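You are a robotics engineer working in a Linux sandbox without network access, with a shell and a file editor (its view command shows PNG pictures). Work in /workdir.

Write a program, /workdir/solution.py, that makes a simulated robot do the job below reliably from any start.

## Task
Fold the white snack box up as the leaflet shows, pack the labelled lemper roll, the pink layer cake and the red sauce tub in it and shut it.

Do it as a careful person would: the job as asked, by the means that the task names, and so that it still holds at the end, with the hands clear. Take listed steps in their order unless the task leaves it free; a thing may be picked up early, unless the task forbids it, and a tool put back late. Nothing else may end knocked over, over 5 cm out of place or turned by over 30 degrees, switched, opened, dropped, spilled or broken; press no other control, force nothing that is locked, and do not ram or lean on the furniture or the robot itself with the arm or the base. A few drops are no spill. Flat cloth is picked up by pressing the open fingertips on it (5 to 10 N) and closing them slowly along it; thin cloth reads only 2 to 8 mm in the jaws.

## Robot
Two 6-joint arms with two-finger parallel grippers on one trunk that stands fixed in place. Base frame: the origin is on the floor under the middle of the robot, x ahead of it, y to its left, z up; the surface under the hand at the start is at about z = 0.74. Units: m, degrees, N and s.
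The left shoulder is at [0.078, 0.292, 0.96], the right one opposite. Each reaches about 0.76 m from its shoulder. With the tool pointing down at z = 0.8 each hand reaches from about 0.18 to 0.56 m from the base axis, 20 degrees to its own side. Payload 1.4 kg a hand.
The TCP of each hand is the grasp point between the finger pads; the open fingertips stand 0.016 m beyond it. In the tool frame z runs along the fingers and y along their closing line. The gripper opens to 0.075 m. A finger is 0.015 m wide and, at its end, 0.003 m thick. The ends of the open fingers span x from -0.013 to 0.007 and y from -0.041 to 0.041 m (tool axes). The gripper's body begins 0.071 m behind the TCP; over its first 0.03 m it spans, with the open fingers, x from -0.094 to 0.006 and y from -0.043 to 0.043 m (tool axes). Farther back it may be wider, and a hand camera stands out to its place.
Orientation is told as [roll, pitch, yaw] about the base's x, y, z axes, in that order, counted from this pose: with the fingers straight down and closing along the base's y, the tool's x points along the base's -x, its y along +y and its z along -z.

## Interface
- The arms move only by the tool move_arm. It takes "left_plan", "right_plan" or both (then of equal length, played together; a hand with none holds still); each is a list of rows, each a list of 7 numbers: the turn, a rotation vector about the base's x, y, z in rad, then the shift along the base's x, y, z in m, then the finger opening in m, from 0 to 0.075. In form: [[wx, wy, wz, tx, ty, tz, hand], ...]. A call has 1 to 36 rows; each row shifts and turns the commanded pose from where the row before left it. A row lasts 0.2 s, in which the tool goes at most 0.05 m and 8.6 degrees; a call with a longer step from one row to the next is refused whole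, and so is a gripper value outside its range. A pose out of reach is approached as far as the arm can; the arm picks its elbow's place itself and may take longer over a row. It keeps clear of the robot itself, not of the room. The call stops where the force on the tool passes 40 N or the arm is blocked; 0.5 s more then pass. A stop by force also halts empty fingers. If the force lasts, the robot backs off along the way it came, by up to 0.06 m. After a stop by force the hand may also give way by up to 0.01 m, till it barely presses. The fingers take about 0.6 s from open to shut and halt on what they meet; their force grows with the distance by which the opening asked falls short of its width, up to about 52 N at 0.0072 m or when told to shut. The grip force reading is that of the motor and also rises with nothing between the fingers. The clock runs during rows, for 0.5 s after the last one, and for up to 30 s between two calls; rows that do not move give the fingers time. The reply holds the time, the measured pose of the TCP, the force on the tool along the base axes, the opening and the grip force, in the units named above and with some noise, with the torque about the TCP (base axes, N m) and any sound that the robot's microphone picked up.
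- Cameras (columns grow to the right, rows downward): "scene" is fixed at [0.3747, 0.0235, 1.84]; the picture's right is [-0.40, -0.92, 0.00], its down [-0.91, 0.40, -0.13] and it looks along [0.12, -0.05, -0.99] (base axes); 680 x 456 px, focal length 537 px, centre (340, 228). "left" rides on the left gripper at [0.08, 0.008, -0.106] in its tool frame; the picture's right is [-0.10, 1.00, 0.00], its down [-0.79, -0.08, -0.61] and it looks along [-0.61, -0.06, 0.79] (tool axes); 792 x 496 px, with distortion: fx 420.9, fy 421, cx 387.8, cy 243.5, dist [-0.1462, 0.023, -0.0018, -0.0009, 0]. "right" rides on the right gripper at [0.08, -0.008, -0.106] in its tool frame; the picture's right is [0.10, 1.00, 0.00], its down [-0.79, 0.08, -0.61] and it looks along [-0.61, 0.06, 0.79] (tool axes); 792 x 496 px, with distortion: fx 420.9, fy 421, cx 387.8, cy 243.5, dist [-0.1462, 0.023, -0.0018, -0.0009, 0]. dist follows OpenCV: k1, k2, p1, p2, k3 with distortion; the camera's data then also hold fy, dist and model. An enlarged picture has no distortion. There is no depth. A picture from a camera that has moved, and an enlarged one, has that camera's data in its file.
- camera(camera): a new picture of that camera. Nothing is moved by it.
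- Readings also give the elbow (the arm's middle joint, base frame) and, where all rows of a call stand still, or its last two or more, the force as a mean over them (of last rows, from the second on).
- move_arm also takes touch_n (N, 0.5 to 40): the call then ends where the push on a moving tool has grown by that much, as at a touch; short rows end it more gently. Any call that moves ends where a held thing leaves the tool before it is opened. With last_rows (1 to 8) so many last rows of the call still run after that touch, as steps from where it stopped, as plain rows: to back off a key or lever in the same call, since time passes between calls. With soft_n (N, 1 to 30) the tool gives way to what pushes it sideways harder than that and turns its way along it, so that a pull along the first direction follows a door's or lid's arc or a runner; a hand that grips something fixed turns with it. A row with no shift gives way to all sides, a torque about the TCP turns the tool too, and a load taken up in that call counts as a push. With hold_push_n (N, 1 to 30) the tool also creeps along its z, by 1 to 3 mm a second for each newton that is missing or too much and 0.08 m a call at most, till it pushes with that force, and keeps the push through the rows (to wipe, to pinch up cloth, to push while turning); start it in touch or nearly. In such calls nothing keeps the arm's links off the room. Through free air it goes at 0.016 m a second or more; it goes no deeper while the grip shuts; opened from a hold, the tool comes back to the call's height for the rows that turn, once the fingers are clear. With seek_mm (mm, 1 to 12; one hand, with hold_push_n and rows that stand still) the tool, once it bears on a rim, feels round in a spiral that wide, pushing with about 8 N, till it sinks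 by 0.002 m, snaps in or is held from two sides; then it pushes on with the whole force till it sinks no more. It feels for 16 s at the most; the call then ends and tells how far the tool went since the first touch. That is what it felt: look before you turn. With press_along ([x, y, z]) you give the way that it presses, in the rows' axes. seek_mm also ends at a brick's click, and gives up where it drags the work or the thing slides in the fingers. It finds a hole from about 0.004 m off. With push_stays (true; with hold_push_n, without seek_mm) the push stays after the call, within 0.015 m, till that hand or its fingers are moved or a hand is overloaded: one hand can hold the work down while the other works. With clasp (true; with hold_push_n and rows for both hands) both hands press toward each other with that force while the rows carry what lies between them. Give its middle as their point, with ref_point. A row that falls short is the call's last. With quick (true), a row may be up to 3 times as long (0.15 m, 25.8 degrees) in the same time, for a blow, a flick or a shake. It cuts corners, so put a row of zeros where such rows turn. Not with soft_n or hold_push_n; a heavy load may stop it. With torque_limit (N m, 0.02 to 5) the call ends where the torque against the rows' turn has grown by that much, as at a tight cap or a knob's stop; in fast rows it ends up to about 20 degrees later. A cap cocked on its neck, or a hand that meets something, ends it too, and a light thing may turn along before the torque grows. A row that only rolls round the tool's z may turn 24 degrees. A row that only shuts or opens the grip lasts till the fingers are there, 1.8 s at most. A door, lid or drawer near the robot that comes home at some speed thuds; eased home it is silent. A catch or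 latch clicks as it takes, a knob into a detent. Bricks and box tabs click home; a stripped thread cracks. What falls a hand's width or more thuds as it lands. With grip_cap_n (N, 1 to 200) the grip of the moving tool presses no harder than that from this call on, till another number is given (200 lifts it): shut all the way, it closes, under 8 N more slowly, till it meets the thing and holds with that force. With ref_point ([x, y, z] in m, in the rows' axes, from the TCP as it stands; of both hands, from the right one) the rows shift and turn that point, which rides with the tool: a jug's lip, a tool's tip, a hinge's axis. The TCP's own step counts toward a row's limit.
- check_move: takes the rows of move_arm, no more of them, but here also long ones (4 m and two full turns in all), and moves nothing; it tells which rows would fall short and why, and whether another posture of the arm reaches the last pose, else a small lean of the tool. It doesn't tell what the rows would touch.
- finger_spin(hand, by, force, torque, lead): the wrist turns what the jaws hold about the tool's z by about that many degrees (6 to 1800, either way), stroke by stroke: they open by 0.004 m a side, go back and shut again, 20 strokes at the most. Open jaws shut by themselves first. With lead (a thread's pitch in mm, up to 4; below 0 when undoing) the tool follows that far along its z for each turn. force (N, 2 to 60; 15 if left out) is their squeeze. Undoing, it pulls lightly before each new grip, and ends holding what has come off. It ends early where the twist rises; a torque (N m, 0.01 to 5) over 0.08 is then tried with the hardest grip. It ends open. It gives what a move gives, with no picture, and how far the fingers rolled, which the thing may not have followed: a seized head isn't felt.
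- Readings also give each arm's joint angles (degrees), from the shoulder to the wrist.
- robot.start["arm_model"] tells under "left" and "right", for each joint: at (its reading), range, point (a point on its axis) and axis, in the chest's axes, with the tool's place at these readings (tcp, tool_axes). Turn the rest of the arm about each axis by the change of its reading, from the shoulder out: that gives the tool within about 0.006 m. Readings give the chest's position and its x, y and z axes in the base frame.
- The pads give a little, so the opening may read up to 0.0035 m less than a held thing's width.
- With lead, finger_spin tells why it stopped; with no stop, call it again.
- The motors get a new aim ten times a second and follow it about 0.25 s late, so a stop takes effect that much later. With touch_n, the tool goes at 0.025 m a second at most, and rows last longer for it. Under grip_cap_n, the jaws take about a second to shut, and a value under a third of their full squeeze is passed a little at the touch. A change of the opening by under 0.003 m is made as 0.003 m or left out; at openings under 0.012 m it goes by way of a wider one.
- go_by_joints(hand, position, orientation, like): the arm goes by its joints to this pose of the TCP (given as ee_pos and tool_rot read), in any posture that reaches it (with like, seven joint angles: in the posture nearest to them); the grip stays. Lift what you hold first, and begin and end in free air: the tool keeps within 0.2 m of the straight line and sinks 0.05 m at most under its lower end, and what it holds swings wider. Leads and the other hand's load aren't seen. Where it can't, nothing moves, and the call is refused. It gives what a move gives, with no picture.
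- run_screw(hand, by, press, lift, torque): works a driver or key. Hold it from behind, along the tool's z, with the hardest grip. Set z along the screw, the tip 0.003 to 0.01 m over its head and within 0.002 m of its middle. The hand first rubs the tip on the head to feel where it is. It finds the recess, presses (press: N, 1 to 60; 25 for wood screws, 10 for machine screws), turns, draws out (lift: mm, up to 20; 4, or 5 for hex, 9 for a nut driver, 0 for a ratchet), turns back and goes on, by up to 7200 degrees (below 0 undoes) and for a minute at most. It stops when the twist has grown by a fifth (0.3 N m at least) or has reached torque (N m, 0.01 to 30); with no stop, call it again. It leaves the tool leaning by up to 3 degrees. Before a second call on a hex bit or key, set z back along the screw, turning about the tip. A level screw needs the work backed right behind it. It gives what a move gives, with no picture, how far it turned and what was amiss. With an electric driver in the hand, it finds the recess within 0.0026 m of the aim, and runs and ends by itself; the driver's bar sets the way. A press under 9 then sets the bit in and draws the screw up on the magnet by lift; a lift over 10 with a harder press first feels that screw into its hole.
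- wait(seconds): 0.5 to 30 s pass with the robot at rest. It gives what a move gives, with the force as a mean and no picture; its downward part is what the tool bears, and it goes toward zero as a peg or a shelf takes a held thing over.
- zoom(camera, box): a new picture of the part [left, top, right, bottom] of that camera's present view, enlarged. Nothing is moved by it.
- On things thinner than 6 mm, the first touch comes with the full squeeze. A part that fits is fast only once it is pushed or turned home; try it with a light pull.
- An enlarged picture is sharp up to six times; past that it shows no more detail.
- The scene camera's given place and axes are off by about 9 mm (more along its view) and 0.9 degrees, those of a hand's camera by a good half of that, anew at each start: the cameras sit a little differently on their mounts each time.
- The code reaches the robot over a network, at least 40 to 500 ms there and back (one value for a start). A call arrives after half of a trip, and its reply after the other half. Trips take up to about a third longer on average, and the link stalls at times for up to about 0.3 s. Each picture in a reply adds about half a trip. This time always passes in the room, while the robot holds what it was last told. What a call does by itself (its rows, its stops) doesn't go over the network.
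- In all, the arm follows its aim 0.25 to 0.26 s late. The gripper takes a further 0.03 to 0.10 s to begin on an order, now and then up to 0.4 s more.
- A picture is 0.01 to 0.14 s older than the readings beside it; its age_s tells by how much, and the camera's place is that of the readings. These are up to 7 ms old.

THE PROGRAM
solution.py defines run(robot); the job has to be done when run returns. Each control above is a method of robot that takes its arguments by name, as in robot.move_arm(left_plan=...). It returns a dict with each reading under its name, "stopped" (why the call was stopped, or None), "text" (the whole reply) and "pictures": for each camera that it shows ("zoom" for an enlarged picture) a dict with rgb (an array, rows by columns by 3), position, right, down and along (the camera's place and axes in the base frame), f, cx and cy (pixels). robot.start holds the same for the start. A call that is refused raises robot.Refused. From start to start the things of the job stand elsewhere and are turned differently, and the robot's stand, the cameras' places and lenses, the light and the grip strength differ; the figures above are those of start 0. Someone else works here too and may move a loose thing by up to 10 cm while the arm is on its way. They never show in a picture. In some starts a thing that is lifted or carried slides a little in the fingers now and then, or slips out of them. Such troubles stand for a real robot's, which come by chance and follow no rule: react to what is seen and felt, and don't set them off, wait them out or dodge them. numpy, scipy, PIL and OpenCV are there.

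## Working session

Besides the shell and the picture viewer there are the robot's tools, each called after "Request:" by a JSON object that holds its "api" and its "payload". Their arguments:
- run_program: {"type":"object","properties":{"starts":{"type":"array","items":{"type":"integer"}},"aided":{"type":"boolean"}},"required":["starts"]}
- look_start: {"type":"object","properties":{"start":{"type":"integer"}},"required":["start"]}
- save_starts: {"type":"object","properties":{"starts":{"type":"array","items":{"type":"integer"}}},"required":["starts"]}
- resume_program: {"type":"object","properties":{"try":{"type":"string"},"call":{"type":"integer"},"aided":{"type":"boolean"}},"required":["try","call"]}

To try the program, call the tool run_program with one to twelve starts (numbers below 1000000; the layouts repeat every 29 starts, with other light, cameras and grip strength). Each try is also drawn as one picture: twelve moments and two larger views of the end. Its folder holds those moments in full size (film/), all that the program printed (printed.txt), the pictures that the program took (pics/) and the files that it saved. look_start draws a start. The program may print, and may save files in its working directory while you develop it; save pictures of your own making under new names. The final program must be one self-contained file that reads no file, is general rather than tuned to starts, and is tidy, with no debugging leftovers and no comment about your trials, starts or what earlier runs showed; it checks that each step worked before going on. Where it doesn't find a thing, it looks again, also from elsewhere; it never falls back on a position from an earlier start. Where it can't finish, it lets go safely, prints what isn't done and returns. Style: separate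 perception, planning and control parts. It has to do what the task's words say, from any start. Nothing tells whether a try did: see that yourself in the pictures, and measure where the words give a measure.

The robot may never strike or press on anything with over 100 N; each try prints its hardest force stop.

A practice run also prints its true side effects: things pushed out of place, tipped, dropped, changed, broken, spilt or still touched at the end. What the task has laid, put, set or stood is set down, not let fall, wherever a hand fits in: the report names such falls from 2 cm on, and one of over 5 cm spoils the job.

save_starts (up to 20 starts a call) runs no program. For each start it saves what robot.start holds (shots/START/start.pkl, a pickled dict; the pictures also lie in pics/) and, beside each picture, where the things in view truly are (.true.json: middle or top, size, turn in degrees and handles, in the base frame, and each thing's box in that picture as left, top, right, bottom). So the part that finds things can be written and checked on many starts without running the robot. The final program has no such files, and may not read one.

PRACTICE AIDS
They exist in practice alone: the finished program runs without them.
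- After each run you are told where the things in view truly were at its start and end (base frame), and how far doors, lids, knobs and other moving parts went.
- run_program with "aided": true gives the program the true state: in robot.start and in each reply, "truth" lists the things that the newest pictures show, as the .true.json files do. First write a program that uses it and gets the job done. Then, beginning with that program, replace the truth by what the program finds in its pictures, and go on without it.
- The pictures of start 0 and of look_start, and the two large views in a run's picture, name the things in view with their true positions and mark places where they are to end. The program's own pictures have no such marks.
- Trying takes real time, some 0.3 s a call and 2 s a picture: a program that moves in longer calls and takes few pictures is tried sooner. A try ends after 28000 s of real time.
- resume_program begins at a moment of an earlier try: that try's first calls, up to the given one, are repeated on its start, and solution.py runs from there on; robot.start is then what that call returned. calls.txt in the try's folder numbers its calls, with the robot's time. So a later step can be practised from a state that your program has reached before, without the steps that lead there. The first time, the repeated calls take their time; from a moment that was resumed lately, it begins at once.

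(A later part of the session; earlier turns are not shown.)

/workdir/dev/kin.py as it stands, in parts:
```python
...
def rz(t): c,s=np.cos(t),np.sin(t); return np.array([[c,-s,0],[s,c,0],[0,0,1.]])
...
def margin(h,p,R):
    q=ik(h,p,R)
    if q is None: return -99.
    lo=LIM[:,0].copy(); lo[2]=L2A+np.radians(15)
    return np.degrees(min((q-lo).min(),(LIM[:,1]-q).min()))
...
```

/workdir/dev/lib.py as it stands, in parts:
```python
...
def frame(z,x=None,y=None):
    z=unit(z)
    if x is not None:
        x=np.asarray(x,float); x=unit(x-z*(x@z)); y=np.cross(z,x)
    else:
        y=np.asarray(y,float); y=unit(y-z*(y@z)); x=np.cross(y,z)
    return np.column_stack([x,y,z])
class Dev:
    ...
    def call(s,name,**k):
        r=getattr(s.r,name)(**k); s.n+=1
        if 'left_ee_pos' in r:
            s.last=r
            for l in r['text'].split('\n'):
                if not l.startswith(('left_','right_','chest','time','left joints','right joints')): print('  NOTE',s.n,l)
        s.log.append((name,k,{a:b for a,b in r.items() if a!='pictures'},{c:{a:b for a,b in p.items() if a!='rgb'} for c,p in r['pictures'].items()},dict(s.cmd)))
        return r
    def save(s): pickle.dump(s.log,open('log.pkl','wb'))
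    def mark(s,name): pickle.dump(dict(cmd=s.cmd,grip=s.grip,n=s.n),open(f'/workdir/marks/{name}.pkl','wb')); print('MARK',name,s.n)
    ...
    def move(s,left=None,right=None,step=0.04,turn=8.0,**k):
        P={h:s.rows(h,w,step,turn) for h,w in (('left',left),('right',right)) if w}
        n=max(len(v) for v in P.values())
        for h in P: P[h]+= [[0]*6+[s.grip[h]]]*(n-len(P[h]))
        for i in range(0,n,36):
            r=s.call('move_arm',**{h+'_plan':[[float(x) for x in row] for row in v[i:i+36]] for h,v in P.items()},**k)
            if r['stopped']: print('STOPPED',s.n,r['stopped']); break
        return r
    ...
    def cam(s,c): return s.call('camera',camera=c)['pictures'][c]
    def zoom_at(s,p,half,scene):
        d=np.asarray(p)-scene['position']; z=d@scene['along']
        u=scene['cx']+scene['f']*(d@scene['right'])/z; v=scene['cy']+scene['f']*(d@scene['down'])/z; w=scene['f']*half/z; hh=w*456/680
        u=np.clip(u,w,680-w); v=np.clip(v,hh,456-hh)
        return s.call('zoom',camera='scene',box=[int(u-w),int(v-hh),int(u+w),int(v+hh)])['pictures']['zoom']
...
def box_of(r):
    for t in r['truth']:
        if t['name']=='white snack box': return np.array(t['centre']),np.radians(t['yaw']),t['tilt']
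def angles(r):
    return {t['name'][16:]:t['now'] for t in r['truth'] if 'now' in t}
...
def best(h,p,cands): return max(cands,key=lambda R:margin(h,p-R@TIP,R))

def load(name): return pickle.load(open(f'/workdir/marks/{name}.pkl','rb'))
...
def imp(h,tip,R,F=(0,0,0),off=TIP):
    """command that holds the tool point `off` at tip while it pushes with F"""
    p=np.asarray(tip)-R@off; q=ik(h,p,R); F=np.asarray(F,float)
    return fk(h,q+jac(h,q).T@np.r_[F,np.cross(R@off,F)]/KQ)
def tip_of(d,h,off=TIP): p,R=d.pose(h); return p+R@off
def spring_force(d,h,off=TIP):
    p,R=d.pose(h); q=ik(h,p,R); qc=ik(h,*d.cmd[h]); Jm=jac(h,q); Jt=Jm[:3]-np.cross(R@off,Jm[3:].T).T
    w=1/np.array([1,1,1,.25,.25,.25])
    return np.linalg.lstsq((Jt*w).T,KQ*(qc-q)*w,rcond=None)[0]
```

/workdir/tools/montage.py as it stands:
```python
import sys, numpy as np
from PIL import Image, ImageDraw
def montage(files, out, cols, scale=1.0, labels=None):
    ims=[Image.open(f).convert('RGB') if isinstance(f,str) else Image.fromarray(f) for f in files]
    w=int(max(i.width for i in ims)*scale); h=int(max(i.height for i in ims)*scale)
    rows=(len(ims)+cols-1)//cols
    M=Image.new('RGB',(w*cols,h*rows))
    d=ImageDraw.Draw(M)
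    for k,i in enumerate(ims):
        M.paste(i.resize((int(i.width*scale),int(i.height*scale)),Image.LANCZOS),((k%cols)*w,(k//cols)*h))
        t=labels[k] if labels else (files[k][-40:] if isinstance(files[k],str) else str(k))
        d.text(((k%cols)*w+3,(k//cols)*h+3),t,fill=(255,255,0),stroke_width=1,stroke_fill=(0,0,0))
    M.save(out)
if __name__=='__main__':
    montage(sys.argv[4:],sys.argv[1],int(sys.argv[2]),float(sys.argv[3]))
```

View /workdir/start0/pics/000_scene.png

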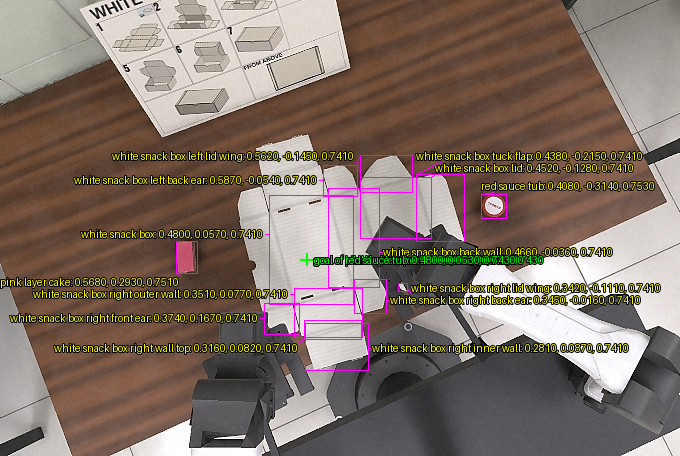

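```bash
cd /workdir; ls runs/017_start20 runs/017_start20/film runs/013_start20; cat runs/013_start20/solution.py 2>/dev/null | head -60; cat runs/017_start20/solution.py | head -60; python -c "
import json
for s in range(29):
    t=json.load(open(f'shots/{s}/pics/000_scene.true.json'))['things']
    o={a['name']:a for a in t}
    b=o['white snack box']
    print(s,b['centre'][:2],b['yaw'],[ (k[:4],o[k]['centre'][:2]) for k in ('labelled lemper roll','pink layer cake','red sauce tub') if k in o])
"
```

```text
runs/013_start20:
calls.txt
film
film.png
log.pkl
pics
printed.txt
solution.py

runs/017_start20:
calls.txt
film
film.png
log.pkl
pics
printed.txt
solution.py

runs/017_start20/film:
00_46s.png
01_46s.png
02_46s.png
03_52s.png
04_57s.png
05_57s.png
06_63s.png
07_63s.png
08_70s.png
09_70s.png
10_70s.png
11_70s.png
import sys; sys.path.insert(0,'/workdir/dev')
from lib import *
np.set_printoptions(precision=4,suppress=True,linewidth=200)
def run(robot):
    d=Dev(robot); up=np.array([0,0,1.]); h='right'
    c,a,_=box_of(robot.start); B=rz(a); c[2]=0.74
    W=lambda x,y,z: c+B@[x,y,z]
    RL=frame(B@[0.45,0,-0.9],y=B[:,1]); pl=W(-0.02,0,0.003)
    lam=np.radians(52); zz=B@np.array([-np.sin(lam),0,-np.cos(lam)]); n=-B[:,0]
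    t0=W(0.245,0.0,0.0)
    RR=max([frame(zz,y=[0,0,s]) for s in (1,-1)],key=lambda R:margin(h,t0,R)); print(margin(h,t0,RR),margin('left',pl,RL))
    off=np.array([0,0.0375*(-1 if RR[2,1]>0 else 1),0.016])
    def show(r):
        A=angles(r); print(d.n,(tip_of(d,h,off)-c)@B,(spring_force(d,h,off)@B).round(1),[A.get('right '+k) for k in ('outer wall','wall top','inner wall')],box_of(r)[0][:2])
    d.move(left=[(*imp('left',pl+0.05*up,RL),0.075)],right=[imp(h,t0+0.1*up,RR,off=off),imp(h,t0+0.03*up,RR,off=off)])
    d.move(left=[imp('left',pl,RL),imp('left',pl,RL,[0,0,-15])],step=0.01); print(tip_of(d,'left'),pl,spring_force(d,'left'))
    d.cam('scene')
    show(d.move(right=[imp(h,t0,RR,[0,0,-2.5],off)],step=0.005))
    t0=tip_of(d,h,off)
    for i in range(1,11):
        show(d.move(right=[imp(h,t0+n*0.002*i,RR,n*min(0.7*i,3)-2*up,off)],step=0.005))
    d.cam('right')
    d.mark('b')
    d.save()
import sys; sys.path.insert(0,'/workdir/dev')
from lib import *
import json
np.set_printoptions(precision=4,suppress=True,linewidth=200)
def run(robot):
    d=Dev(robot,load('d')); up=np.array([0,0,1.]); h='right'
    sc={k:np.array(v) for k,v in json.load(open('/workdir/shots/20/pics/000_scene.json')).items()}
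    c=np.array([0.429,-0.056,0.74]); B=rz(np.radians(-113))
    W=lambda x,y,z: c+B@[x,y,z]
    n=-B[:,0]
    def ang(): A=angles(d.last); return [A.get('right '+k) for k in ('outer wall','wall top','inner wall')]
    def show(r): print(d.n,((tip_of(d,h,off)-c)@B*1e3).round(1),(spring_force(d,h,off)@B).round(1),ang())
    def ori(L):
        lam=np.radians(L); zz=B@np.array([-np.sin(lam),0,-np.cos(lam)]); return frame(zz,x=x0)
    x0=B[:,1]*np.sign(B[:,1]@d.cmd[h][1][:,0])
    sg=(-1 if ori(15)[2,1]>0 else 1); off=np.array([0,0.0375*sg,0.016])
    th=np.radians(12.4)
    for i in range(16):
        if i: th=np.radians(sum(ang()))
        a=n*np.cos(th)-up*np.sin(th); m=n*np.sin(th)+up*np.cos(th)
        t=tip_of(d,h,off)
        show(d.move(right=[imp(h,t+m*0.004,ori(15-0.5*np.degrees(th)),a*4.5+m*1.0,off)],step=0.005))
        if sum(ang())<3 or sum(ang())>85: break
    d.zoom_at(W(0.1,0,0.05),0.25,sc)
    for i in range(2): show(d.call('wait',seconds=2))
    d.mark('e')
    t=tip_of(d,h,off); R=d.pose(h)[1]
    show(d.move(right=[imp(h,t,R,off=off),imp(h,t-a*0.03,R,off=off),imp(h,t-n*0.08+0.03*up,R,off=off)],step=0.01))
    for i in range(3): show(d.call('wait',seconds=3))
    d.zoom_at(W(0.1,0,0.05),0.25,sc)
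    d.cam('right'); d.cam('scene')
    d.mark('f')
    d.save()
0 [0.48, 0.057] 171.0 [('labe', [0.337, 0.284]), ('pink', [0.568, 0.293]), ('red ', [0.408, -0.314])]
1 [0.511, -0.169] -15.0 [('labe', [0.362, 0.315]), ('pink', [0.5, 0.241]), ('red ', [0.418, -0.35])]
2 [0.414, -0.182] -107.0 [('labe', [0.627, 0.177]), ('pink', [0.351, 0.27]), ('red ', [0.54, -0.434])]
3 [0.321, -0.121] -111.0 [('labe', [0.46, 0.319]), ('pink', [0.229, 0.192]), ('red ', [0.331, -0.39])]
4 [0.437, -0.146] -152.0 [('labe', [0.506, 0.13]), ('pink', [0.65, 0.2]), ('red ', [0.35, -0.476])]
5 [0.445, -0.192] -10.0 [('labe', [0.243, 0.081]), ('pink', [0.246, 0.202]), ('red ', [0.401, -0.572])]
6 [0.442, -0.213] 22.0 [('labe', [0.406, 0.29]), ('pink', [0.533, 0.129]), ('red ', [0.543, -0.484])]
7 [0.406, -0.023] -108.0 [('labe', [0.441, 0.279]), ('pink', [0.597, 0.166]), ('red ', [0.382, -0.372])]
8 [0.346, -0.155] -89.0 [('labe', [0.389, 0.161]), ('pink', [0.448, 0.078]), ('red ', [0.282, -0.449])]
9 [0.399, -0.205] -91.0 [('labe', [0.585, 0.109]), ('pink', [0.334, 0.12]), ('red ', [0.531, -0.428])]
10 [0.456, 0.023] 123.0 [('labe', [0.246, 0.284]), ('pink', [0.537, 0.332]), ('red ', [0.28, -0.288])]
11 [0.472, -0.197] -94.0 [('labe', [0.706, 0.162]), ('pink', [0.44, 0.25]), ('red ', [0.369, -0.499])]
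12 [0.41, -0.198] -49.0 [('labe', [0.492, 0.176]), ('pink', [0.258, 0.075]), ('red ', [0.314, -0.521])]
13 [0.355, -0.19] -180.0 [('labe', [0.569, 0.079]), ('pink', [0.422, 0.215]), ('red ', [0.399, -0.62])]
14 [0.368, 0.118] -148.0 [('labe', [0.306, 0.317]), ('pink', [0.443, 0.348]), ('red ', [0.418, -0.27])]
15 [0.445, -0.114] -71.0 [('labe', [0.416, 0.283]), ('pink', [0.549, 0.203]), ('red ', [0.404, -0.402])]
16 [0.476, -0.036] 35.0 [('labe', [0.491, 0.357]), ('pink', [0.54, 0.252]), ('red ', [0.473, -0.343])]
17 [0.577, -0.238] 130.0 [('labe', [0.681, 0.054]), ('pink', [0.43, 0.071]), ('red ', [0.403, -0.547])]
18 [0.503, -0.262] -8.0 [('labe', [0.655, 0.149]), ('pink', [0.425, 0.073]), ('red ', [0.441, -0.605])]
19 [0.418, 0.006] -142.0 [('labe', [0.371, 0.224]), ('pink', [0.586, 0.263]), ('red ', [0.553, -0.323])]
20 [0.429, -0.056] -113.0 [('labe', [0.552, 0.339]), ('pink', [0.463, 0.274]), ('red ', [0.489, -0.52])]
21 [0.441, -0.286] -14.0 [('labe', [0.508, 0.186]), ('pink', [0.301, 0.123]), ('red ', [0.302, -0.483])]
22 [0.43, -0.215] 9.0 [('labe', [0.301, 0.141]), ('pink', [0.562, 0.156]), ('red ', [0.539, -0.519])]
23 [0.436, -0.026] -89.0 [('labe', [0.455, 0.276]), ('pink', [0.618, 0.223]), ('red ', [0.487, -0.347])]
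24 [0.46, -0.228] -72.0 [('labe', [0.509, 0.155]), ('pink', [0.685, 0.035]), ('red ', [0.491, -0.54])]
25 [0.46, 0.058] 179.0 [('labe', [0.486, 0.326]), ('pink', [0.287, 0.323]), ('red ', [0.307, -0.234])]
26 [0.392, -0.144] -100.0 [('labe', [0.442, 0.226]), ('pink', [0.619, 0.158]), ('red ', [0.482, -0.462])]
27 [0.463, -0.175] -132.0 [('labe', [0.467, 0.205]), ('pink', [0.49, 0.307]), ('red ', [0.527, -0.486])]
28 [0.458, -0.008] 179.0 [('labe', [0.538, 0.311]), ('pink', [0.326, 0.187]), ('red ', [0.518, -0.384])]
```

```bash
cd /workdir; cat > solution.py <<'EOF'
import sys; sys.path.insert(0,'/workdir/dev')
from lib import *
np.set_printoptions(precision=4,suppress=True,linewidth=200)
def run(robot):
    d=Dev(robot); up=np.array([0,0,1.]); h='left'; o='right'
    sc=robot.start['pictures']['scene']
    c,a,_=box_of(robot.start); B=rz(a); c[2]=0.74
    W=lambda x,y,z: c+B@[x,y,z]
    n=B[:,1]
    RH=best(o,W(0,0.03,0),[frame(B@[0,-0.5,-0.87],y=s*B[:,0]) for s in (1,-1)]); ph=W(0.02,0.03,0.003)
    t0=W(0.03,-0.134,0)
    def ori(L): lam=np.radians(L); return frame(n*np.sin(lam)-up*np.cos(lam),x=x0)
    x0=B[:,0]
    m=[]
    for s in (1,-1): x0=s*B[:,0]; m.append(margin(h,t0,ori(15)))
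    x0=B[:,0]*(1 if m[0]>m[1] else -1); print(m,margin(o,ph,RH))
    off=np.array([0,0.0375*(-1 if ori(15)[2,1]>0 else 1),0.016])
    def ang(): A=angles(d.last); return [A.get(k) for k in ('front wall','right front ear','left front ear')]
    def show(r): print(d.n,((tip_of(d,h,off)-c)@B*1e3).round(1),(spring_force(d,h,off)@B).round(1),ang(),box_of(r)[0][:2] if box_of(r) else None)
    d.move(**{o:[(*imp(o,ph+0.05*up,RH),0.075)],h:[imp(h,t0+0.1*up,ori(15),off=off),imp(h,t0+0.03*up,ori(15),off=off)]})
    d.move(**{o:[imp(o,ph,RH),imp(o,ph,RH,[0,0,-20])]},step=0.01); print(tip_of(d,o),ph,spring_force(d,o))
    ph=tip_of(d,o)
    d.cam('scene'); d.cam(h)
    show(d.move(**{h:[imp(h,t0,ori(15),[0,0,-4],off)]},step=0.005))
    t0=tip_of(d,h,off)
    show(d.move(**{h:[imp(h,t0+n*0.008,ori(15),n*4-3*up,off)]},step=0.005))
    t0=tip_of(d,h,off)
    for N in (7,10):
        show(d.move(**{h:[imp(h,t0,ori(15),n*N-3*up,off)],o:[imp(o,ph,RH,-20*up-n*N*0.5)]},step=0.005))
    d.cam(h)
    d.mark('a')
    for i in range(24):
        th=np.radians(ang()[0])
        a=n*np.cos(th)-up*np.sin(th); m=n*np.sin(th)+up*np.cos(th)
        t=tip_of(d,h,off)
        show(d.move(**{h:[imp(h,t+m*0.006,ori(15),a*10+m*min(1+ang()[0]*0.18,5),off)]},step=0.005))
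        if (i>3 and ang()[0]<3) or ang()[0]>85: break
    d.zoom_at(W(0,-0.1,0.05),0.25,sc)
    d.cam(h)
    d.mark('b')
    d.save()
EOF
```

```text
(no output)
```

Request:
{"api": "run_program", "payload": {"starts": [28], "aided": true}}

```text
start 28: the program ran to its end; ended at 37 s after 35 calls; force stops 0; side effects: sb box is still touched; sb box front is still touched; picture: runs/019_start28/film.png
truly, at the start (base frame, m): white snack box middle [0.458, -0.008, 0.741], turned 179.0 degrees; labelled lemper roll middle [0.538, 0.311, 0.757], turned -80.0 degrees; white snack box inside top [0.458, -0.012, 0.743], turned 179.0 degrees; pink layer cake middle [0.326, 0.187, 0.751], turned 53.0 degrees; red sauce tub middle [0.518, -0.384, 0.753], turned -85.0 degrees; white snack box right lid wing middle [0.343, -0.192, 0.741], turned to 0.0 degrees (shut 90.0, open 0.0); white snack box right back ear middle [0.334, -0.097, 0.741], turned to 0.0 degrees (shut 90.0, open 0.0); white snack box lid middle [0.454, -0.194, 0.741], turned to -0.0 degrees (shut 90.0, open 0.0); white snack box back wall middle [0.456, -0.102, 0.741], turned to -0.0 degrees (shut 90.0, open 0.0); white snack box tuck flap middle [0.452, -0.283, 0.741], turned to -0.0 degrees (shut 90.0, open 0.0); white snack box right front ear middle [0.338, 0.088, 0.741], turned to -0.0 degrees (shut 90.0, open 0.0); white snack box right outer wall middle [0.327, -0.005, 0.741], turned to 0.0 degrees (shut 90.0, open 0.0); white snack box right wall top middle [0.292, -0.004, 0.741], turned to 0.0 degrees (shut 90.0, open 0.0); white snack box right inner wall middle [0.256, -0.003, 0.741], turned to 0.0 degrees (shut 90.0, open 0.0); white snack box left lid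 wing middle [0.565, -0.197, 0.741], turned to 0.0 degrees (shut 90.0, open 0.0); white snack box front wall middle [0.461, 0.086, 0.741], turned to 0.0 degrees (shut 90.0, open 0.0)
truly, at the end (base frame, m): white snack box middle [0.458, -0.009, 0.742], turned 178.0 degrees; labelled lemper roll middle [0.538, 0.311, 0.757], turned -80.0 degrees; white snack box inside top [0.458, -0.013, 0.743], turned 178.0 degrees; pink layer cake middle [0.326, 0.187, 0.751], turned 53.0 degrees; red sauce tub middle [0.518, -0.384, 0.753], turned -85.0 degrees; white snack box front wall middle [0.461, 0.084, 0.749], turned to 12.7 degrees (shut 90.0, open 0.0); white snack box back wall middle [0.456, -0.103, 0.741], turned to 0.0 degrees (shut 90.0, open 0.0); white snack box right front ear middle [0.339, 0.087, 0.748], turned to -0.0 degrees (shut 90.0, open 0.0); white snack box right back ear middle [0.333, -0.098, 0.741], turned to 0.0 degrees (shut 90.0, open 0.0); white snack box right outer wall middle [0.327, -0.005, 0.742], turned to 0.0 degrees (shut 90.0, open 0.0); white snack box lid middle [0.453, -0.195, 0.742], turned to -0.0 degrees (shut 90.0, open 0.0); white snack box left back ear middle [0.578, -0.105, 0.742], turned to 0.0 degrees (shut 90.0, open 0.0); white snack box right wall top middle [0.292, -0.004, 0.742], turned to -0.0 degrees (shut 90.0, open 0.0); white snack box left outer wall middle [0.589, -0.012, 0.742], turned to 0.0 degrees (shut 90.0, open 0.0); white snack box left front ear middle [0.583, 0.08, 0.748], turned to -0.0 degrees (shut 90.0, open 0.0); white snack box right inner wall middle [0.256, -0.003, 0.742], turned to -0.0 degrees (shut 90.0, open 0.0)
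truly, parts that move: white snack box right lid wing turns from 90 (shut) to 0 (open) degrees: 0 at the start, 0 to 0 on the way, 0 at the end; white snack box right back ear turns from 90 (shut) to 0 (open) degrees: 0 at the start, 0 to 0 on the way, 0 at the end; white snack box lid turns from 90 (shut) to 0 (open) degrees: -0 at the start, -0 to -0 on the way, -0 at the end; white snack box back wall turns from 90 (shut) to 0 (open) degrees: -0 at the start, -0 to -0 on the way, 0 at the end; white snack box tuck flap turns from 90 (shut) to 0 (open) degrees: -0 at the start, -0 to -0 on the way, -0 at the end; white snack box right front ear turns from 90 (shut) to 0 (open) degrees: -0 at the start, -0 to -0 on the way, -0 at the end; white snack box right outer wall turns from 90 (shut) to 0 (open) degrees: 0 at the start, 0 to 0 on the way, 0 at the end; white snack box right wall top turns from 90 (shut) to 0 (open) degrees: 0 at the start, 0 to 0 on the way, -0 at the end
[np.float64(52.52984925020629), np.float64(-40.678635009664774)] 62.733756051489195
[ 0.4367 -0.0418  0.7434] [ 0.4375 -0.0376  0.743 ] [  0.1702   0.8427 -21.0601]
5 [  31.7 -135.3    0.1] [-0.1  0.3 -4.1] [-0.0, 0.0, -0.0] [ 0.458 -0.008]
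6 [  32.5 -123.1    1.2] [-0.1  3.3 -3.2] [-0.0, 0.0, -0.0] [ 0.458 -0.008]
7 [  32.5 -121.5    1.2] [-0.1  6.7 -2.9] [-0.0, 0.0, -0.0] [ 0.458 -0.008]
8 [  32.8 -120.4    1.2] [-0.1  9.5 -2.9] [0.0, 0.0, -0.0] [ 0.458 -0.008]
MARK a 9
10 [  32.3 -119.9    4.8] [0.1 9.6 2.1] [2.4, 0.0, -0.0] [ 0.458 -0.008]
11 [  32.3 -120.1    7.1] [0.1 9.7 2.6] [4.7, 0.0, -0.0] [ 0.458 -0.008]
12 [  32.5 -119.7    8.3] [0.1 9.7 3. ] [5.6, 0.0, -0.0] [ 0.458 -0.008]
13 [  32.5 -119.5    9.2] [0.1 9.7 3.1] [6.4, 0.0, -0.0] [ 0.458 -0.008]
14 [  32.5 -119.4   10. ] [0.1 9.8 3.1] [7.1, 0.0, -0.0] [ 0.458 -0.008]
15 [  32.5 -119.2   11.3] [0.1 9.8 2.9] [8.2, 0.0, -0.0] [ 0.458 -0.008]
16 [  32.4 -119.1   11.6] [0.1 9.9 3.3] [8.5, 0.0, -0.0] [ 0.458 -0.008]
17 [  32.4 -119.    11.7] [0.1 9.9 3.4] [8.6, 0.0, -0.0] [ 0.458 -0.008]
18 [  32.4 -119.    11.7] [0.1 9.9 3.4] [8.7, 0.0, -0.0] [ 0.458 -0.008]
19 [  32.3 -119.    11.8] [0.1 9.9 3.4] [8.7, 0.0, -0.0] [ 0.458 -0.008]
20 [  32.2 -118.7   12.8] [0.1 9.9 3. ] [9.7, 0.0, -0.0] [ 0.458 -0.008]
21 [  32.4 -118.7   14.1] [ 0.  10.1  2.8] [10.8, 0.0, -0.0] [ 0.458 -0.008]
22 [  32.2 -118.4   15.2] [ 0.  10.2  2.9] [11.5, 0.0, -0.0] [ 0.458 -0.008]
23 [  31.7 -118.1   16.3] [ 0.1 10.1  2.9] [12.4, 0.0, -0.0] [ 0.458 -0.008]
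24 [  31.9 -118.2   15.9] [ 0.1 10.2  3.5] [12.4, 0.0, -0.0] [ 0.458 -0.008]
25 [  31.9 -118.1   15.8] [ 0.1 10.2  3.3] [12.4, 0.0, -0.0] [ 0.458 -0.008]
26 [  31.9 -118.1   15.9] [ 0.1 10.2  3.3] [12.5, 0.0, -0.0] [ 0.458 -0.008]
27 [  31.9 -118.1   15.9] [ 0.1 10.2  3.3] [12.5, 0.0, -0.0] [ 0.458 -0.008]
28 [  31.8 -118.    16. ] [ 0.1 10.2  3.3] [12.5, -0.0, -0.0] [ 0.458 -0.008]
29 [  31.8 -118.    16. ] [ 0.1 10.2  3.3] [12.6, -0.0, -0.0] [ 0.458 -0.008]
30 [  31.8 -118.    16. ] [ 0.1 10.2  3.3] [12.6, -0.0, -0.0] [ 0.458 -0.008]
31 [  31.7 -117.9   16.1] [ 0.1 10.2  3.3] [12.6, -0.0, -0.0] [ 0.458 -0.008]
32 [  31.7 -117.9   16.1] [ 0.1 10.2  3.3] [12.6, -0.0, -0.0] [ 0.458 -0.008]
33 [  31.7 -117.9   16.1] [ 0.1 10.2  3.3] [12.7, -0.0, -0.0] [ 0.458 -0.009]
MARK b 35
```

```bash
cd /workdir; cat > solution.py <<'EOF'
import sys; sys.path.insert(0,'/workdir/dev')
from lib import *
import json
np.set_printoptions(precision=4,suppress=True,linewidth=200)
def run(robot):
    d=Dev(robot,load('b')); up=np.array([0,0,1.]); h='left'; o='right'
    sc={k:np.array(v) for k,v in json.load(open('/workdir/shots/28/pics/000_scene.json')).items()}
    c=np.array([0.458,-0.008,0.74]); B=rz(np.radians(179))
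    W=lambda x,y,z: c+B@[x,y,z]
    n=B[:,1]
    RH=best(o,W(0,0.03,0),[frame(B@[0,-0.5,-0.87],y=s*B[:,0]) for s in (1,-1)])
    x0=B[:,0]
    def ori(L): lam=np.radians(L); return frame(n*np.sin(lam)-up*np.cos(lam),x=x0)
    off=np.array([0,0.0375*(-1 if ori(15)[2,1]>0 else 1),0.016])
    def ang(): A=angles(d.last); return [A.get(k) for k in ('front wall','right front ear','left front ear')]
    def show(r): print(d.n,((tip_of(d,h,off)-c)@B*1e3).round(1),(spring_force(d,h,off)@B).round(1),ang(),box_of(r) and box_of(r)[2])
    d.call('wait',seconds=0.5)
    ph=tip_of(d,o)
    d.move(**{o:[imp(o,ph,RH,-28*up-n*7)]},step=0.01)
    for i in range(24):
        th=np.radians(ang()[0])
        a=n*np.cos(th)-up*np.sin(th); m=n*np.sin(th)+up*np.cos(th)
        t=tip_of(d,h,off)
        show(d.move(**{h:[imp(h,t+m*0.006,ori(15),a*min(12+2*i,16)+m*min(5.5+0.4*i,8),off)]},step=0.005))
        if (i>3 and ang()[0]<3) or ang()[0]>85: break
    d.zoom_at(W(0,-0.1,0.05),0.25,sc)
    d.cam(h)
    d.mark('c')
    d.save()
EOF
```

```text
(no output)
```

Request:
{"api": "resume_program", "payload": {"try": "runs/019_start28", "call": 35, "aided": true}}

```text
start 28: the program ran to its end; ended at 61 s after 28 calls; force stops 0; side effects: sb box is still touched; sb box front is still touched; picture: runs/020_start28/film.png
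truly, at the start (base frame, m): white snack box middle [0.458, -0.008, 0.741], turned 179.0 degrees; labelled lemper roll middle [0.538, 0.311, 0.757], turned -80.0 degrees; white snack box inside top [0.458, -0.012, 0.743], turned 179.0 degrees; pink layer cake middle [0.326, 0.187, 0.751], turned 53.0 degrees; red sauce tub middle [0.518, -0.384, 0.753], turned -85.0 degrees; white snack box right lid wing middle [0.343, -0.192, 0.741], turned to 0.0 degrees (shut 90.0, open 0.0); white snack box right back ear middle [0.334, -0.097, 0.741], turned to 0.0 degrees (shut 90.0, open 0.0); white snack box lid middle [0.454, -0.194, 0.741], turned to -0.0 degrees (shut 90.0, open 0.0); white snack box back wall middle [0.456, -0.102, 0.741], turned to -0.0 degrees (shut 90.0, open 0.0); white snack box tuck flap middle [0.452, -0.283, 0.741], turned to -0.0 degrees (shut 90.0, open 0.0); white snack box right front ear middle [0.338, 0.088, 0.741], turned to -0.0 degrees (shut 90.0, open 0.0); white snack box right outer wall middle [0.327, -0.005, 0.741], turned to 0.0 degrees (shut 90.0, open 0.0); white snack box right wall top middle [0.292, -0.004, 0.741], turned to 0.0 degrees (shut 90.0, open 0.0); white snack box right inner wall middle [0.256, -0.003, 0.741], turned to 0.0 degrees (shut 90.0, open 0.0); white snack box left lid wing middle [0.565, -0.197, 0.741], turned to 0.0 degrees (shut 90.0, open 0.0); white snack box front wall middle [0.461, 0.086, 0.741], turned to 0.0 degrees (shut 90.0, open 0.0)
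truly, at the end (base frame, m): white snack box middle [0.458, -0.009, 0.741], turned 178.0 degrees; labelled lemper roll middle [0.538, 0.311, 0.757], turned -80.0 degrees; white snack box inside top [0.458, -0.013, 0.743], turned 178.0 degrees; pink layer cake middle [0.326, 0.187, 0.751], turned 53.0 degrees; red sauce tub middle [0.518, -0.384, 0.753], turned -85.0 degrees; white snack box front wall middle [0.461, 0.083, 0.752], turned to 18.2 degrees (shut 90.0, open 0.0); white snack box back wall middle [0.456, -0.103, 0.741], turned to 0.0 degrees (shut 90.0, open 0.0); white snack box right front ear middle [0.339, 0.086, 0.751], turned to -0.0 degrees (shut 90.0, open 0.0); white snack box right back ear middle [0.333, -0.098, 0.741], turned to 0.0 degrees (shut 90.0, open 0.0); white snack box right outer wall middle [0.327, -0.005, 0.741], turned to 0.0 degrees (shut 90.0, open 0.0); white snack box lid middle [0.453, -0.195, 0.742], turned to -0.0 degrees (shut 90.0, open 0.0); white snack box left back ear middle [0.578, -0.105, 0.742], turned to 0.0 degrees (shut 90.0, open 0.0); white snack box right wall top middle [0.292, -0.004, 0.742], turned to -0.0 degrees (shut 90.0, open 0.0); white snack box left outer wall middle [0.589, -0.013, 0.742], turned to 0.0 degrees (shut 90.0, open 0.0); white snack box left front ear middle [0.583, 0.079, 0.751], turned to -0.0 degrees (shut 90.0, open 0.0); white snack box right lid wing middle [0.342, -0.193, 0.741], turned to 0.0 degrees (shut 90.0, open 0.0)
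truly, parts that move: white snack box right lid wing turns from 90 (shut) to 0 (open) degrees: 0 at the start, 0 to 0 on the way, 0 at the end; white snack box right back ear turns from 90 (shut) to 0 (open) degrees: 0 at the start, 0 to 0 on the way, 0 at the end; white snack box lid turns from 90 (shut) to 0 (open) degrees: -0 at the start, -0 to -0 on the way, -0 at the end; white snack box back wall turns from 90 (shut) to 0 (open) degrees: -0 at the start, -0 to -0 on the way, 0 at the end; white snack box tuck flap turns from 90 (shut) to 0 (open) degrees: -0 at the start, -0 to -0 on the way, -0 at the end; white snack box right front ear turns from 90 (shut) to 0 (open) degrees: -0 at the start, -0 to -0 on the way, -0 at the end; white snack box right outer wall turns from 90 (shut) to 0 (open) degrees: 0 at the start, 0 to 0 on the way, 0 at the end; white snack box right wall top turns from 90 (shut) to 0 (open) degrees: 0 at the start, 0 to 0 on the way, -0 at the end
  NOTE 38 left hand out of reach, approached as far as the arm can: row 3 (row 3: the arm would meet the other arm; short by 0.005 m and 1.0 degrees)
38 [  31.5 -116.3   20.4] [ 0.1 12.7  3.5] [15.8, -0.0, -0.0] 0
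  NOTE 39 left hand out of reach, approached as far as the arm can: row 1 (row 1: the arm would meet the other arm; short by 0.005 m and 1.0 degrees)
39 [  31.7 -116.5   19.9] [ 0.2 14.8  4.4] [15.9, -0.0, -0.0] 0
  NOTE 40 left hand out of reach, approached as far as the arm can: row 1 (row 1: the arm would meet the other arm; short by 0.003 m and 1.0 degrees)
40 [  31.7 -116.4   20. ] [ 0.2 16.8  3.9] [15.9, -0.0, -0.0] 0
41 [  32.  -116.1   20.9] [ 0.2 16.9  4.1] [17.1, -0.0, -0.0] 0
42 [  31.9 -116.1   21.1] [ 0.2 17.1  4.3] [17.2, -0.0, -0.0] 0
43 [  31.9 -116.    21.2] [ 0.2 17.2  4.7] [17.2, -0.0, -0.0] 0
44 [  31.9 -116.    21.2] [ 0.2 17.3  5.1] [17.2, -0.0, -0.0] 0
45 [  31.9 -116.    21.2] [ 0.2 17.4  5.2] [17.3, -0.0, -0.0] 0
46 [  31.8 -116.    21.3] [ 0.2 17.4  5.1] [17.3, -0.0, -0.0] 0
47 [  31.8 -116.    21.3] [ 0.2 17.4  5.2] [17.3, -0.0, -0.0] 0
48 [  31.8 -115.9   21.4] [ 0.2 17.4  5.1] [17.4, -0.0, -0.0] 0
49 [  31.8 -115.9   21.4] [ 0.2 17.4  5.2] [17.4, -0.0, -0.0] 0
50 [  31.6 -115.8   21.5] [ 0.2 17.4  5.1] [17.5, -0.0, -0.0] 0
51 [  31.6 -115.8   21.5] [ 0.2 17.4  5.1] [17.5, -0.0, -0.0] 0
52 [  31.6 -115.7   21.5] [ 0.2 17.4  5.1] [17.5, -0.0, -0.0] 0
53 [  31.6 -115.7   21.6] [ 0.2 17.4  5.1] [17.6, -0.0, -0.0] 0
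54 [  31.6 -115.7   21.6] [ 0.2 17.4  5.1] [17.6, -0.0, -0.0] 0
55 [  31.6 -115.7   21.8] [ 0.2 17.4  5. ] [17.9, -0.0, -0.0] 0
56 [  31.6 -115.6   22. ] [ 0.2 17.4  4.9] [18.0, -0.0, -0.0] 0
57 [  31.6 -115.6   22. ] [ 0.2 17.4  5. ] [18.0, -0.0, -0.0] 0
58 [  31.7 -115.5   22.2] [ 0.2 17.4  4.9] [18.1, -0.0, -0.0] 0
59 [  31.7 -115.5   22.2] [ 0.2 17.4  4.9] [18.1, -0.0, -0.0] 0
60 [  31.7 -115.5   22.3] [ 0.2 17.4  4.9] [18.2, -0.0, -0.0] 0
61 [  31.7 -115.5   22.3] [ 0.2 17.4  4.9] [18.2, -0.0, -0.0] 0
MARK c 63
```

```bash
cd /workdir; ls runs/020_start28/pics runs/020_start28/film; python tools/montage.py view/a.png 2 1.0 runs/020_start28/pics/*.png
```

```text
runs/020_start28/film:
00_0s.png
01_7s.png
02_13s.png
03_19s.png
04_24s.png
05_30s.png
06_35s.png
07_41s.png
08_46s.png
09_51s.png
10_56s.png
11_61s.png

runs/020_start28/pics:
042_left.json
042_left.png
073_zoom.json
073_zoom.png
074_left.json
074_left.png
```

View /workdir/view/a.png

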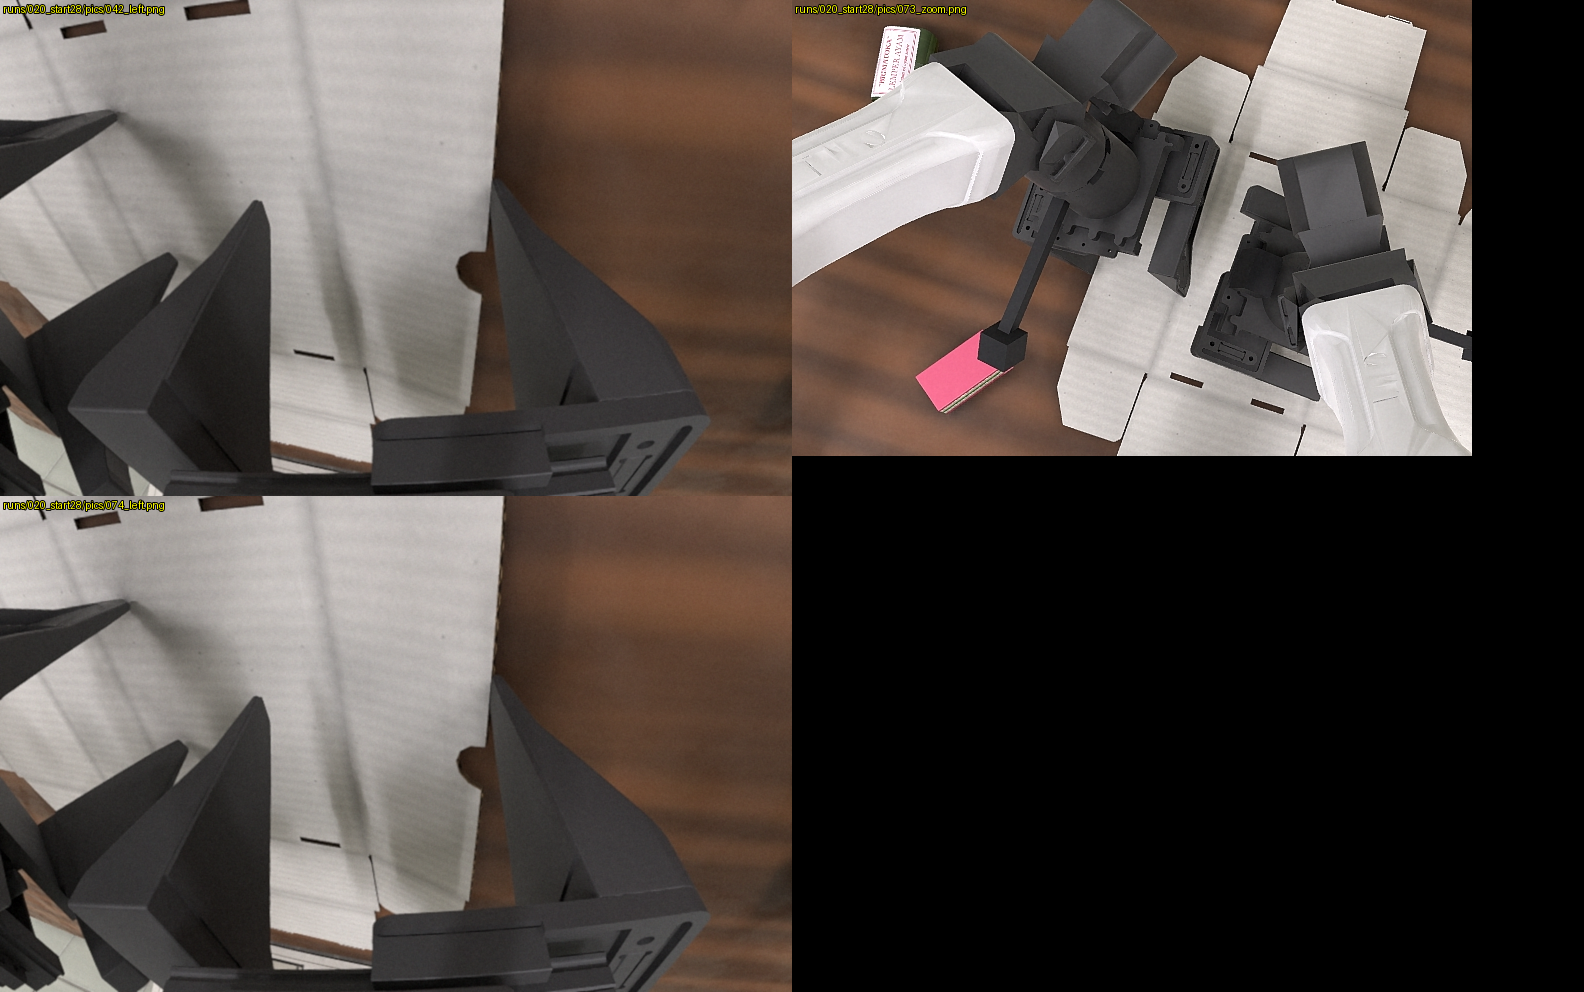

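View /workdir/runs/020_start28/film.png

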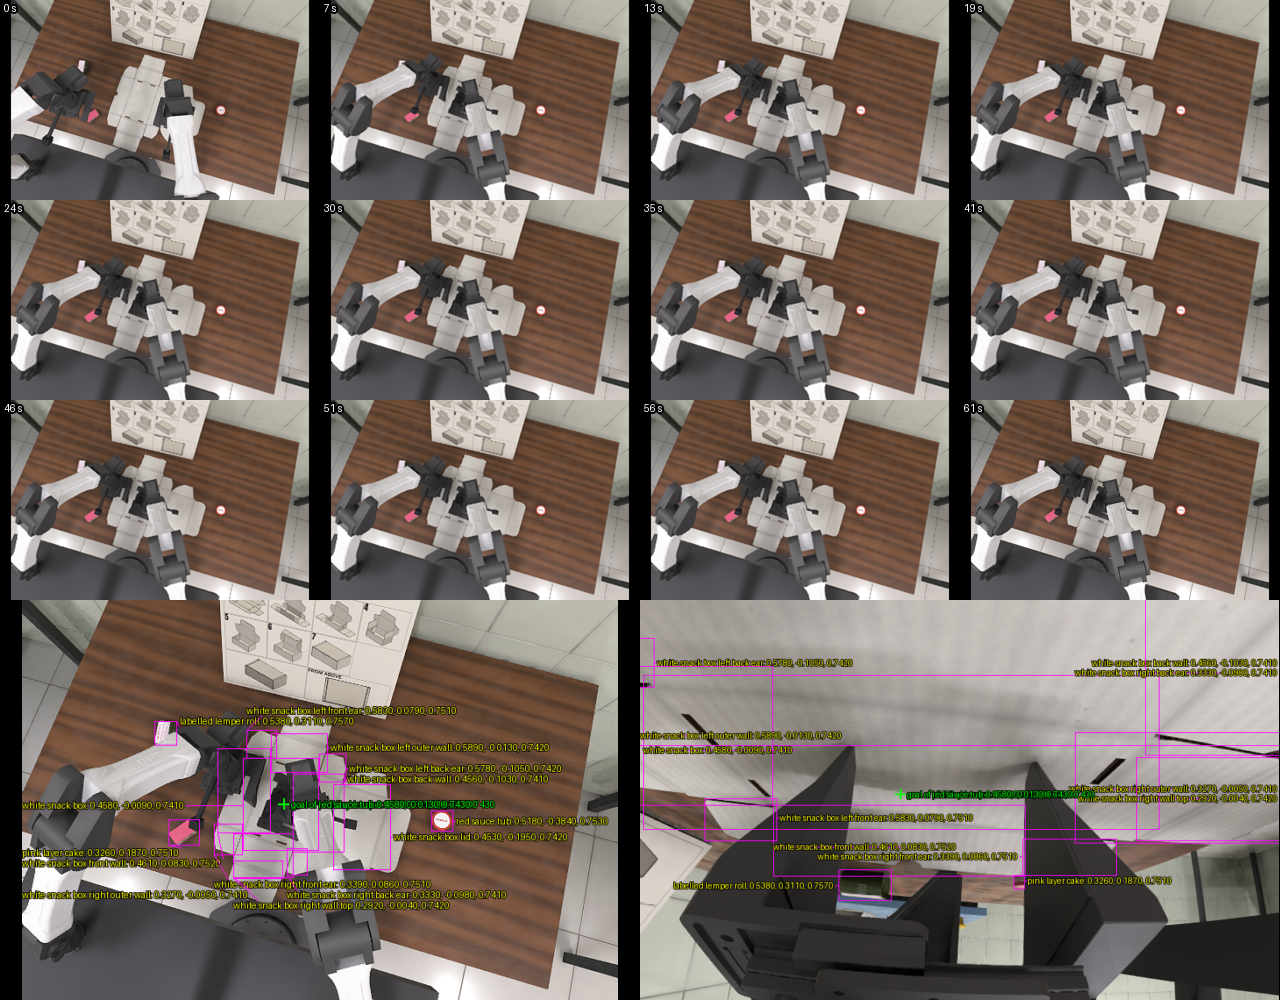

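```bash
cd /workdir; python - <<'EOF'
s=open('solution.py').read()
i=s.index("    d.call('wait'"); 
s=s[:i].replace("load('b')","load('c')")+'''    d.call('wait',seconds=0.5)
    t=tip_of(d,h,off)
    for Fn,Fu in [(15,4),(12,4),(12,3),(10,2.5),(9,2),(8,1.5),(7,1),(6,0.5),(5,0),(4,-0.5),(3,-1),(2,-1)]:
        t=tip_of(d,h,off)
        show(d.move(**{h:[imp(h,t,ori(15),n*Fn+up*Fu,off)]},step=0.005))
    t=tip_of(d,h,off)
    show(d.move(**{h:[imp(h,t-n*0.015,ori(15),off=off)]},step=0.005))
    for i in range(3): show(d.call('wait',seconds=3))
    d.mark('d')
    d.save()
'''
open('solution.py','w').write(s)
EOF
```

```text
(no output)
```

Request:
{"api": "resume_program", "payload": {"try": "runs/020_start28", "call": 63, "aided": true}}

```text
start 28: the program ran to its end; ended at 90 s after 17 calls; force stops 0; side effects: sb box is still touched; picture: runs/021_start28/film.png
truly, at the start (base frame, m): white snack box middle [0.458, -0.008, 0.741], turned 179.0 degrees; labelled lemper roll middle [0.538, 0.311, 0.757], turned -80.0 degrees; white snack box inside top [0.458, -0.012, 0.743], turned 179.0 degrees; pink layer cake middle [0.326, 0.187, 0.751], turned 53.0 degrees; red sauce tub middle [0.518, -0.384, 0.753], turned -85.0 degrees; white snack box right lid wing middle [0.343, -0.192, 0.741], turned to 0.0 degrees (shut 90.0, open 0.0); white snack box right back ear middle [0.334, -0.097, 0.741], turned to 0.0 degrees (shut 90.0, open 0.0); white snack box lid middle [0.454, -0.194, 0.741], turned to -0.0 degrees (shut 90.0, open 0.0); white snack box back wall middle [0.456, -0.102, 0.741], turned to -0.0 degrees (shut 90.0, open 0.0); white snack box tuck flap middle [0.452, -0.283, 0.741], turned to -0.0 degrees (shut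 90.0, open 0.0); white snack box right front ear middle [0.338, 0.088, 0.741], turned to -0.0 degrees (shut 90.0, open 0.0); white snack box right outer wall middle [0.327, -0.005, 0.741], turned to 0.0 degrees (shut 90.0, open 0.0); white snack box right wall top middle [0.292, -0.004, 0.741], turned to 0.0 degrees (shut 90.0, open 0.0); white snack box right inner wall middle [0.256, -0.003, 0.741], turned to 0.0 degrees (shut 90.0, open 0.0); white snack box left lid wing middle [0.565, -0.197, 0.741], turned to 0.0 degrees (shut 90.0, open 0.0); white snack box front wall middle [0.461, 0.086, 0.741], turned to 0.0 degrees (shut 90.0, open 0.0)
truly, at the end (base frame, m): white snack box middle [0.458, -0.009, 0.741], turned 178.0 degrees; labelled lemper roll middle [0.538, 0.311, 0.757], turned -80.0 degrees; white snack box inside top [0.458, -0.013, 0.743], turned 178.0 degrees; pink layer cake middle [0.326, 0.187, 0.751], turned 53.0 degrees; red sauce tub middle [0.518, -0.384, 0.753], turned -85.0 degrees; white snack box front wall middle [0.461, 0.085, 0.744], turned to 4.9 degrees (shut 90.0, open 0.0); white snack box back wall middle [0.455, -0.103, 0.741], turned to 0.0 degrees (shut 90.0, open 0.0); white snack box right back ear middle [0.333, -0.097, 0.741], turned to 0.0 degrees (shut 90.0, open 0.0); white snack box right outer wall middle [0.327, -0.004, 0.741], turned to 0.0 degrees (shut 90.0, open 0.0); white snack box right front ear middle [0.339, 0.088, 0.744], turned to 0.0 degrees (shut 90.0, open 0.0); white snack box left front ear middle [0.583, 0.08, 0.744], turned to 0.0 degrees (shut 90.0, open 0.0); white snack box lid middle [0.452, -0.195, 0.742], turned to -0.0 degrees (shut 90.0, open 0.0); white snack box left back ear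 middle [0.578, -0.105, 0.742], turned to 0.0 degrees (shut 90.0, open 0.0); white snack box right wall top middle [0.291, -0.003, 0.742], turned to -0.0 degrees (shut 90.0, open 0.0); white snack box left outer wall middle [0.589, -0.013, 0.742], turned to 0.0 degrees (shut 90.0, open 0.0); white snack box right lid wing middle [0.341, -0.192, 0.741], turned to 0.0 degrees (shut 90.0, open 0.0)
truly, parts that move: white snack box right lid wing turns from 90 (shut) to 0 (open) degrees: 0 at the start, 0 to 0 on the way, 0 at the end; white snack box right back ear turns from 90 (shut) to 0 (open) degrees: 0 at the start, 0 to 0 on the way, 0 at the end; white snack box lid turns from 90 (shut) to 0 (open) degrees: -0 at the start, -0 to -0 on the way, -0 at the end; white snack box back wall turns from 90 (shut) to 0 (open) degrees: -0 at the start, -0 to -0 on the way, 0 at the end; white snack box tuck flap turns from 90 (shut) to 0 (open) degrees: -0 at the start, -0 to -0 on the way, -0 at the end; white snack box right front ear turns from 90 (shut) to 0 (open) degrees: -0 at the start, -0 to -0 on the way, 0 at the end; white snack box right outer wall turns from 90 (shut) to 0 (open) degrees: 0 at the start, 0 to 0 on the way, 0 at the end; white snack box right wall top turns from 90 (shut) to 0 (open) degrees: 0 at the start, 0 to 0 on the way, -0 at the end
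65 [ 26.5 -79.2  29. ] [0.6 8.4 4.5] [5.3, -0.0, -0.0] 0
  NOTE 66 left hand out of reach, approached as far as the arm can: row 3 (row 3: the arm would meet the other arm; short by 0.004 m and 1.0 degrees)
66 [ 29.3 -77.6  32.2] [0.  9.6 3.4] [5.3, -0.0, -0.0] 0
67 [ 29.1 -77.3  32.5] [0.2 9.6 3.3] [5.3, -0.0, -0.0] 0
68 [ 28.6 -78.9  32.4] [0.3 8.1 2.9] [5.3, -0.0, -0.0] 0
69 [ 27.4 -79.8  32.5] [0.5 7.1 2.4] [5.3, -0.0, -0.0] 0
70 [ 24.7 -81.5  31.2] [0.8 6.3 2.5] [5.3, -0.0, -0.0] 0
71 [ 23.3 -86.4  24.7] [1.  5.5 3.8] [5.3, -0.0, -0.0] 0
72 [ 19.7 -96.4  15.7] [1.1 5.5 4. ] [5.3, -0.0, -0.0] 0
73 [  16.7 -108.9    7.1] [1.2 5.1 3.3] [3.7, -0.0, -0.0] 0
74 [  14.5 -117.6    2.8] [0.8 3.9 1.2] [-0.0, 0.0, -0.0] 0
75 [  12.5 -122.8    2.3] [ 0.5  2.5 -0.8] [-0.0, 0.0, 0.0] 0
76 [   9.9 -130.3    1.7] [ 0.5  2.  -0.8] [2.5, 0.0, 0.0] 0
77 [   5.3 -153.6   -0.4] [0.8 0.  0.8] [4.8, 0.0, 0.0] 0
78 [   5.2 -153.9   -0.4] [0.8 0.1 0.7] [4.9, 0.0, 0.0] 0
79 [   5.1 -154.4   -0.3] [0.8 0.2 0.7] [4.9, 0.0, 0.0] 0
80 [   5.3 -154.7   -0.6] [0.8 0.2 0.8] [4.9, 0.0, 0.0] 0
MARK d 80
```

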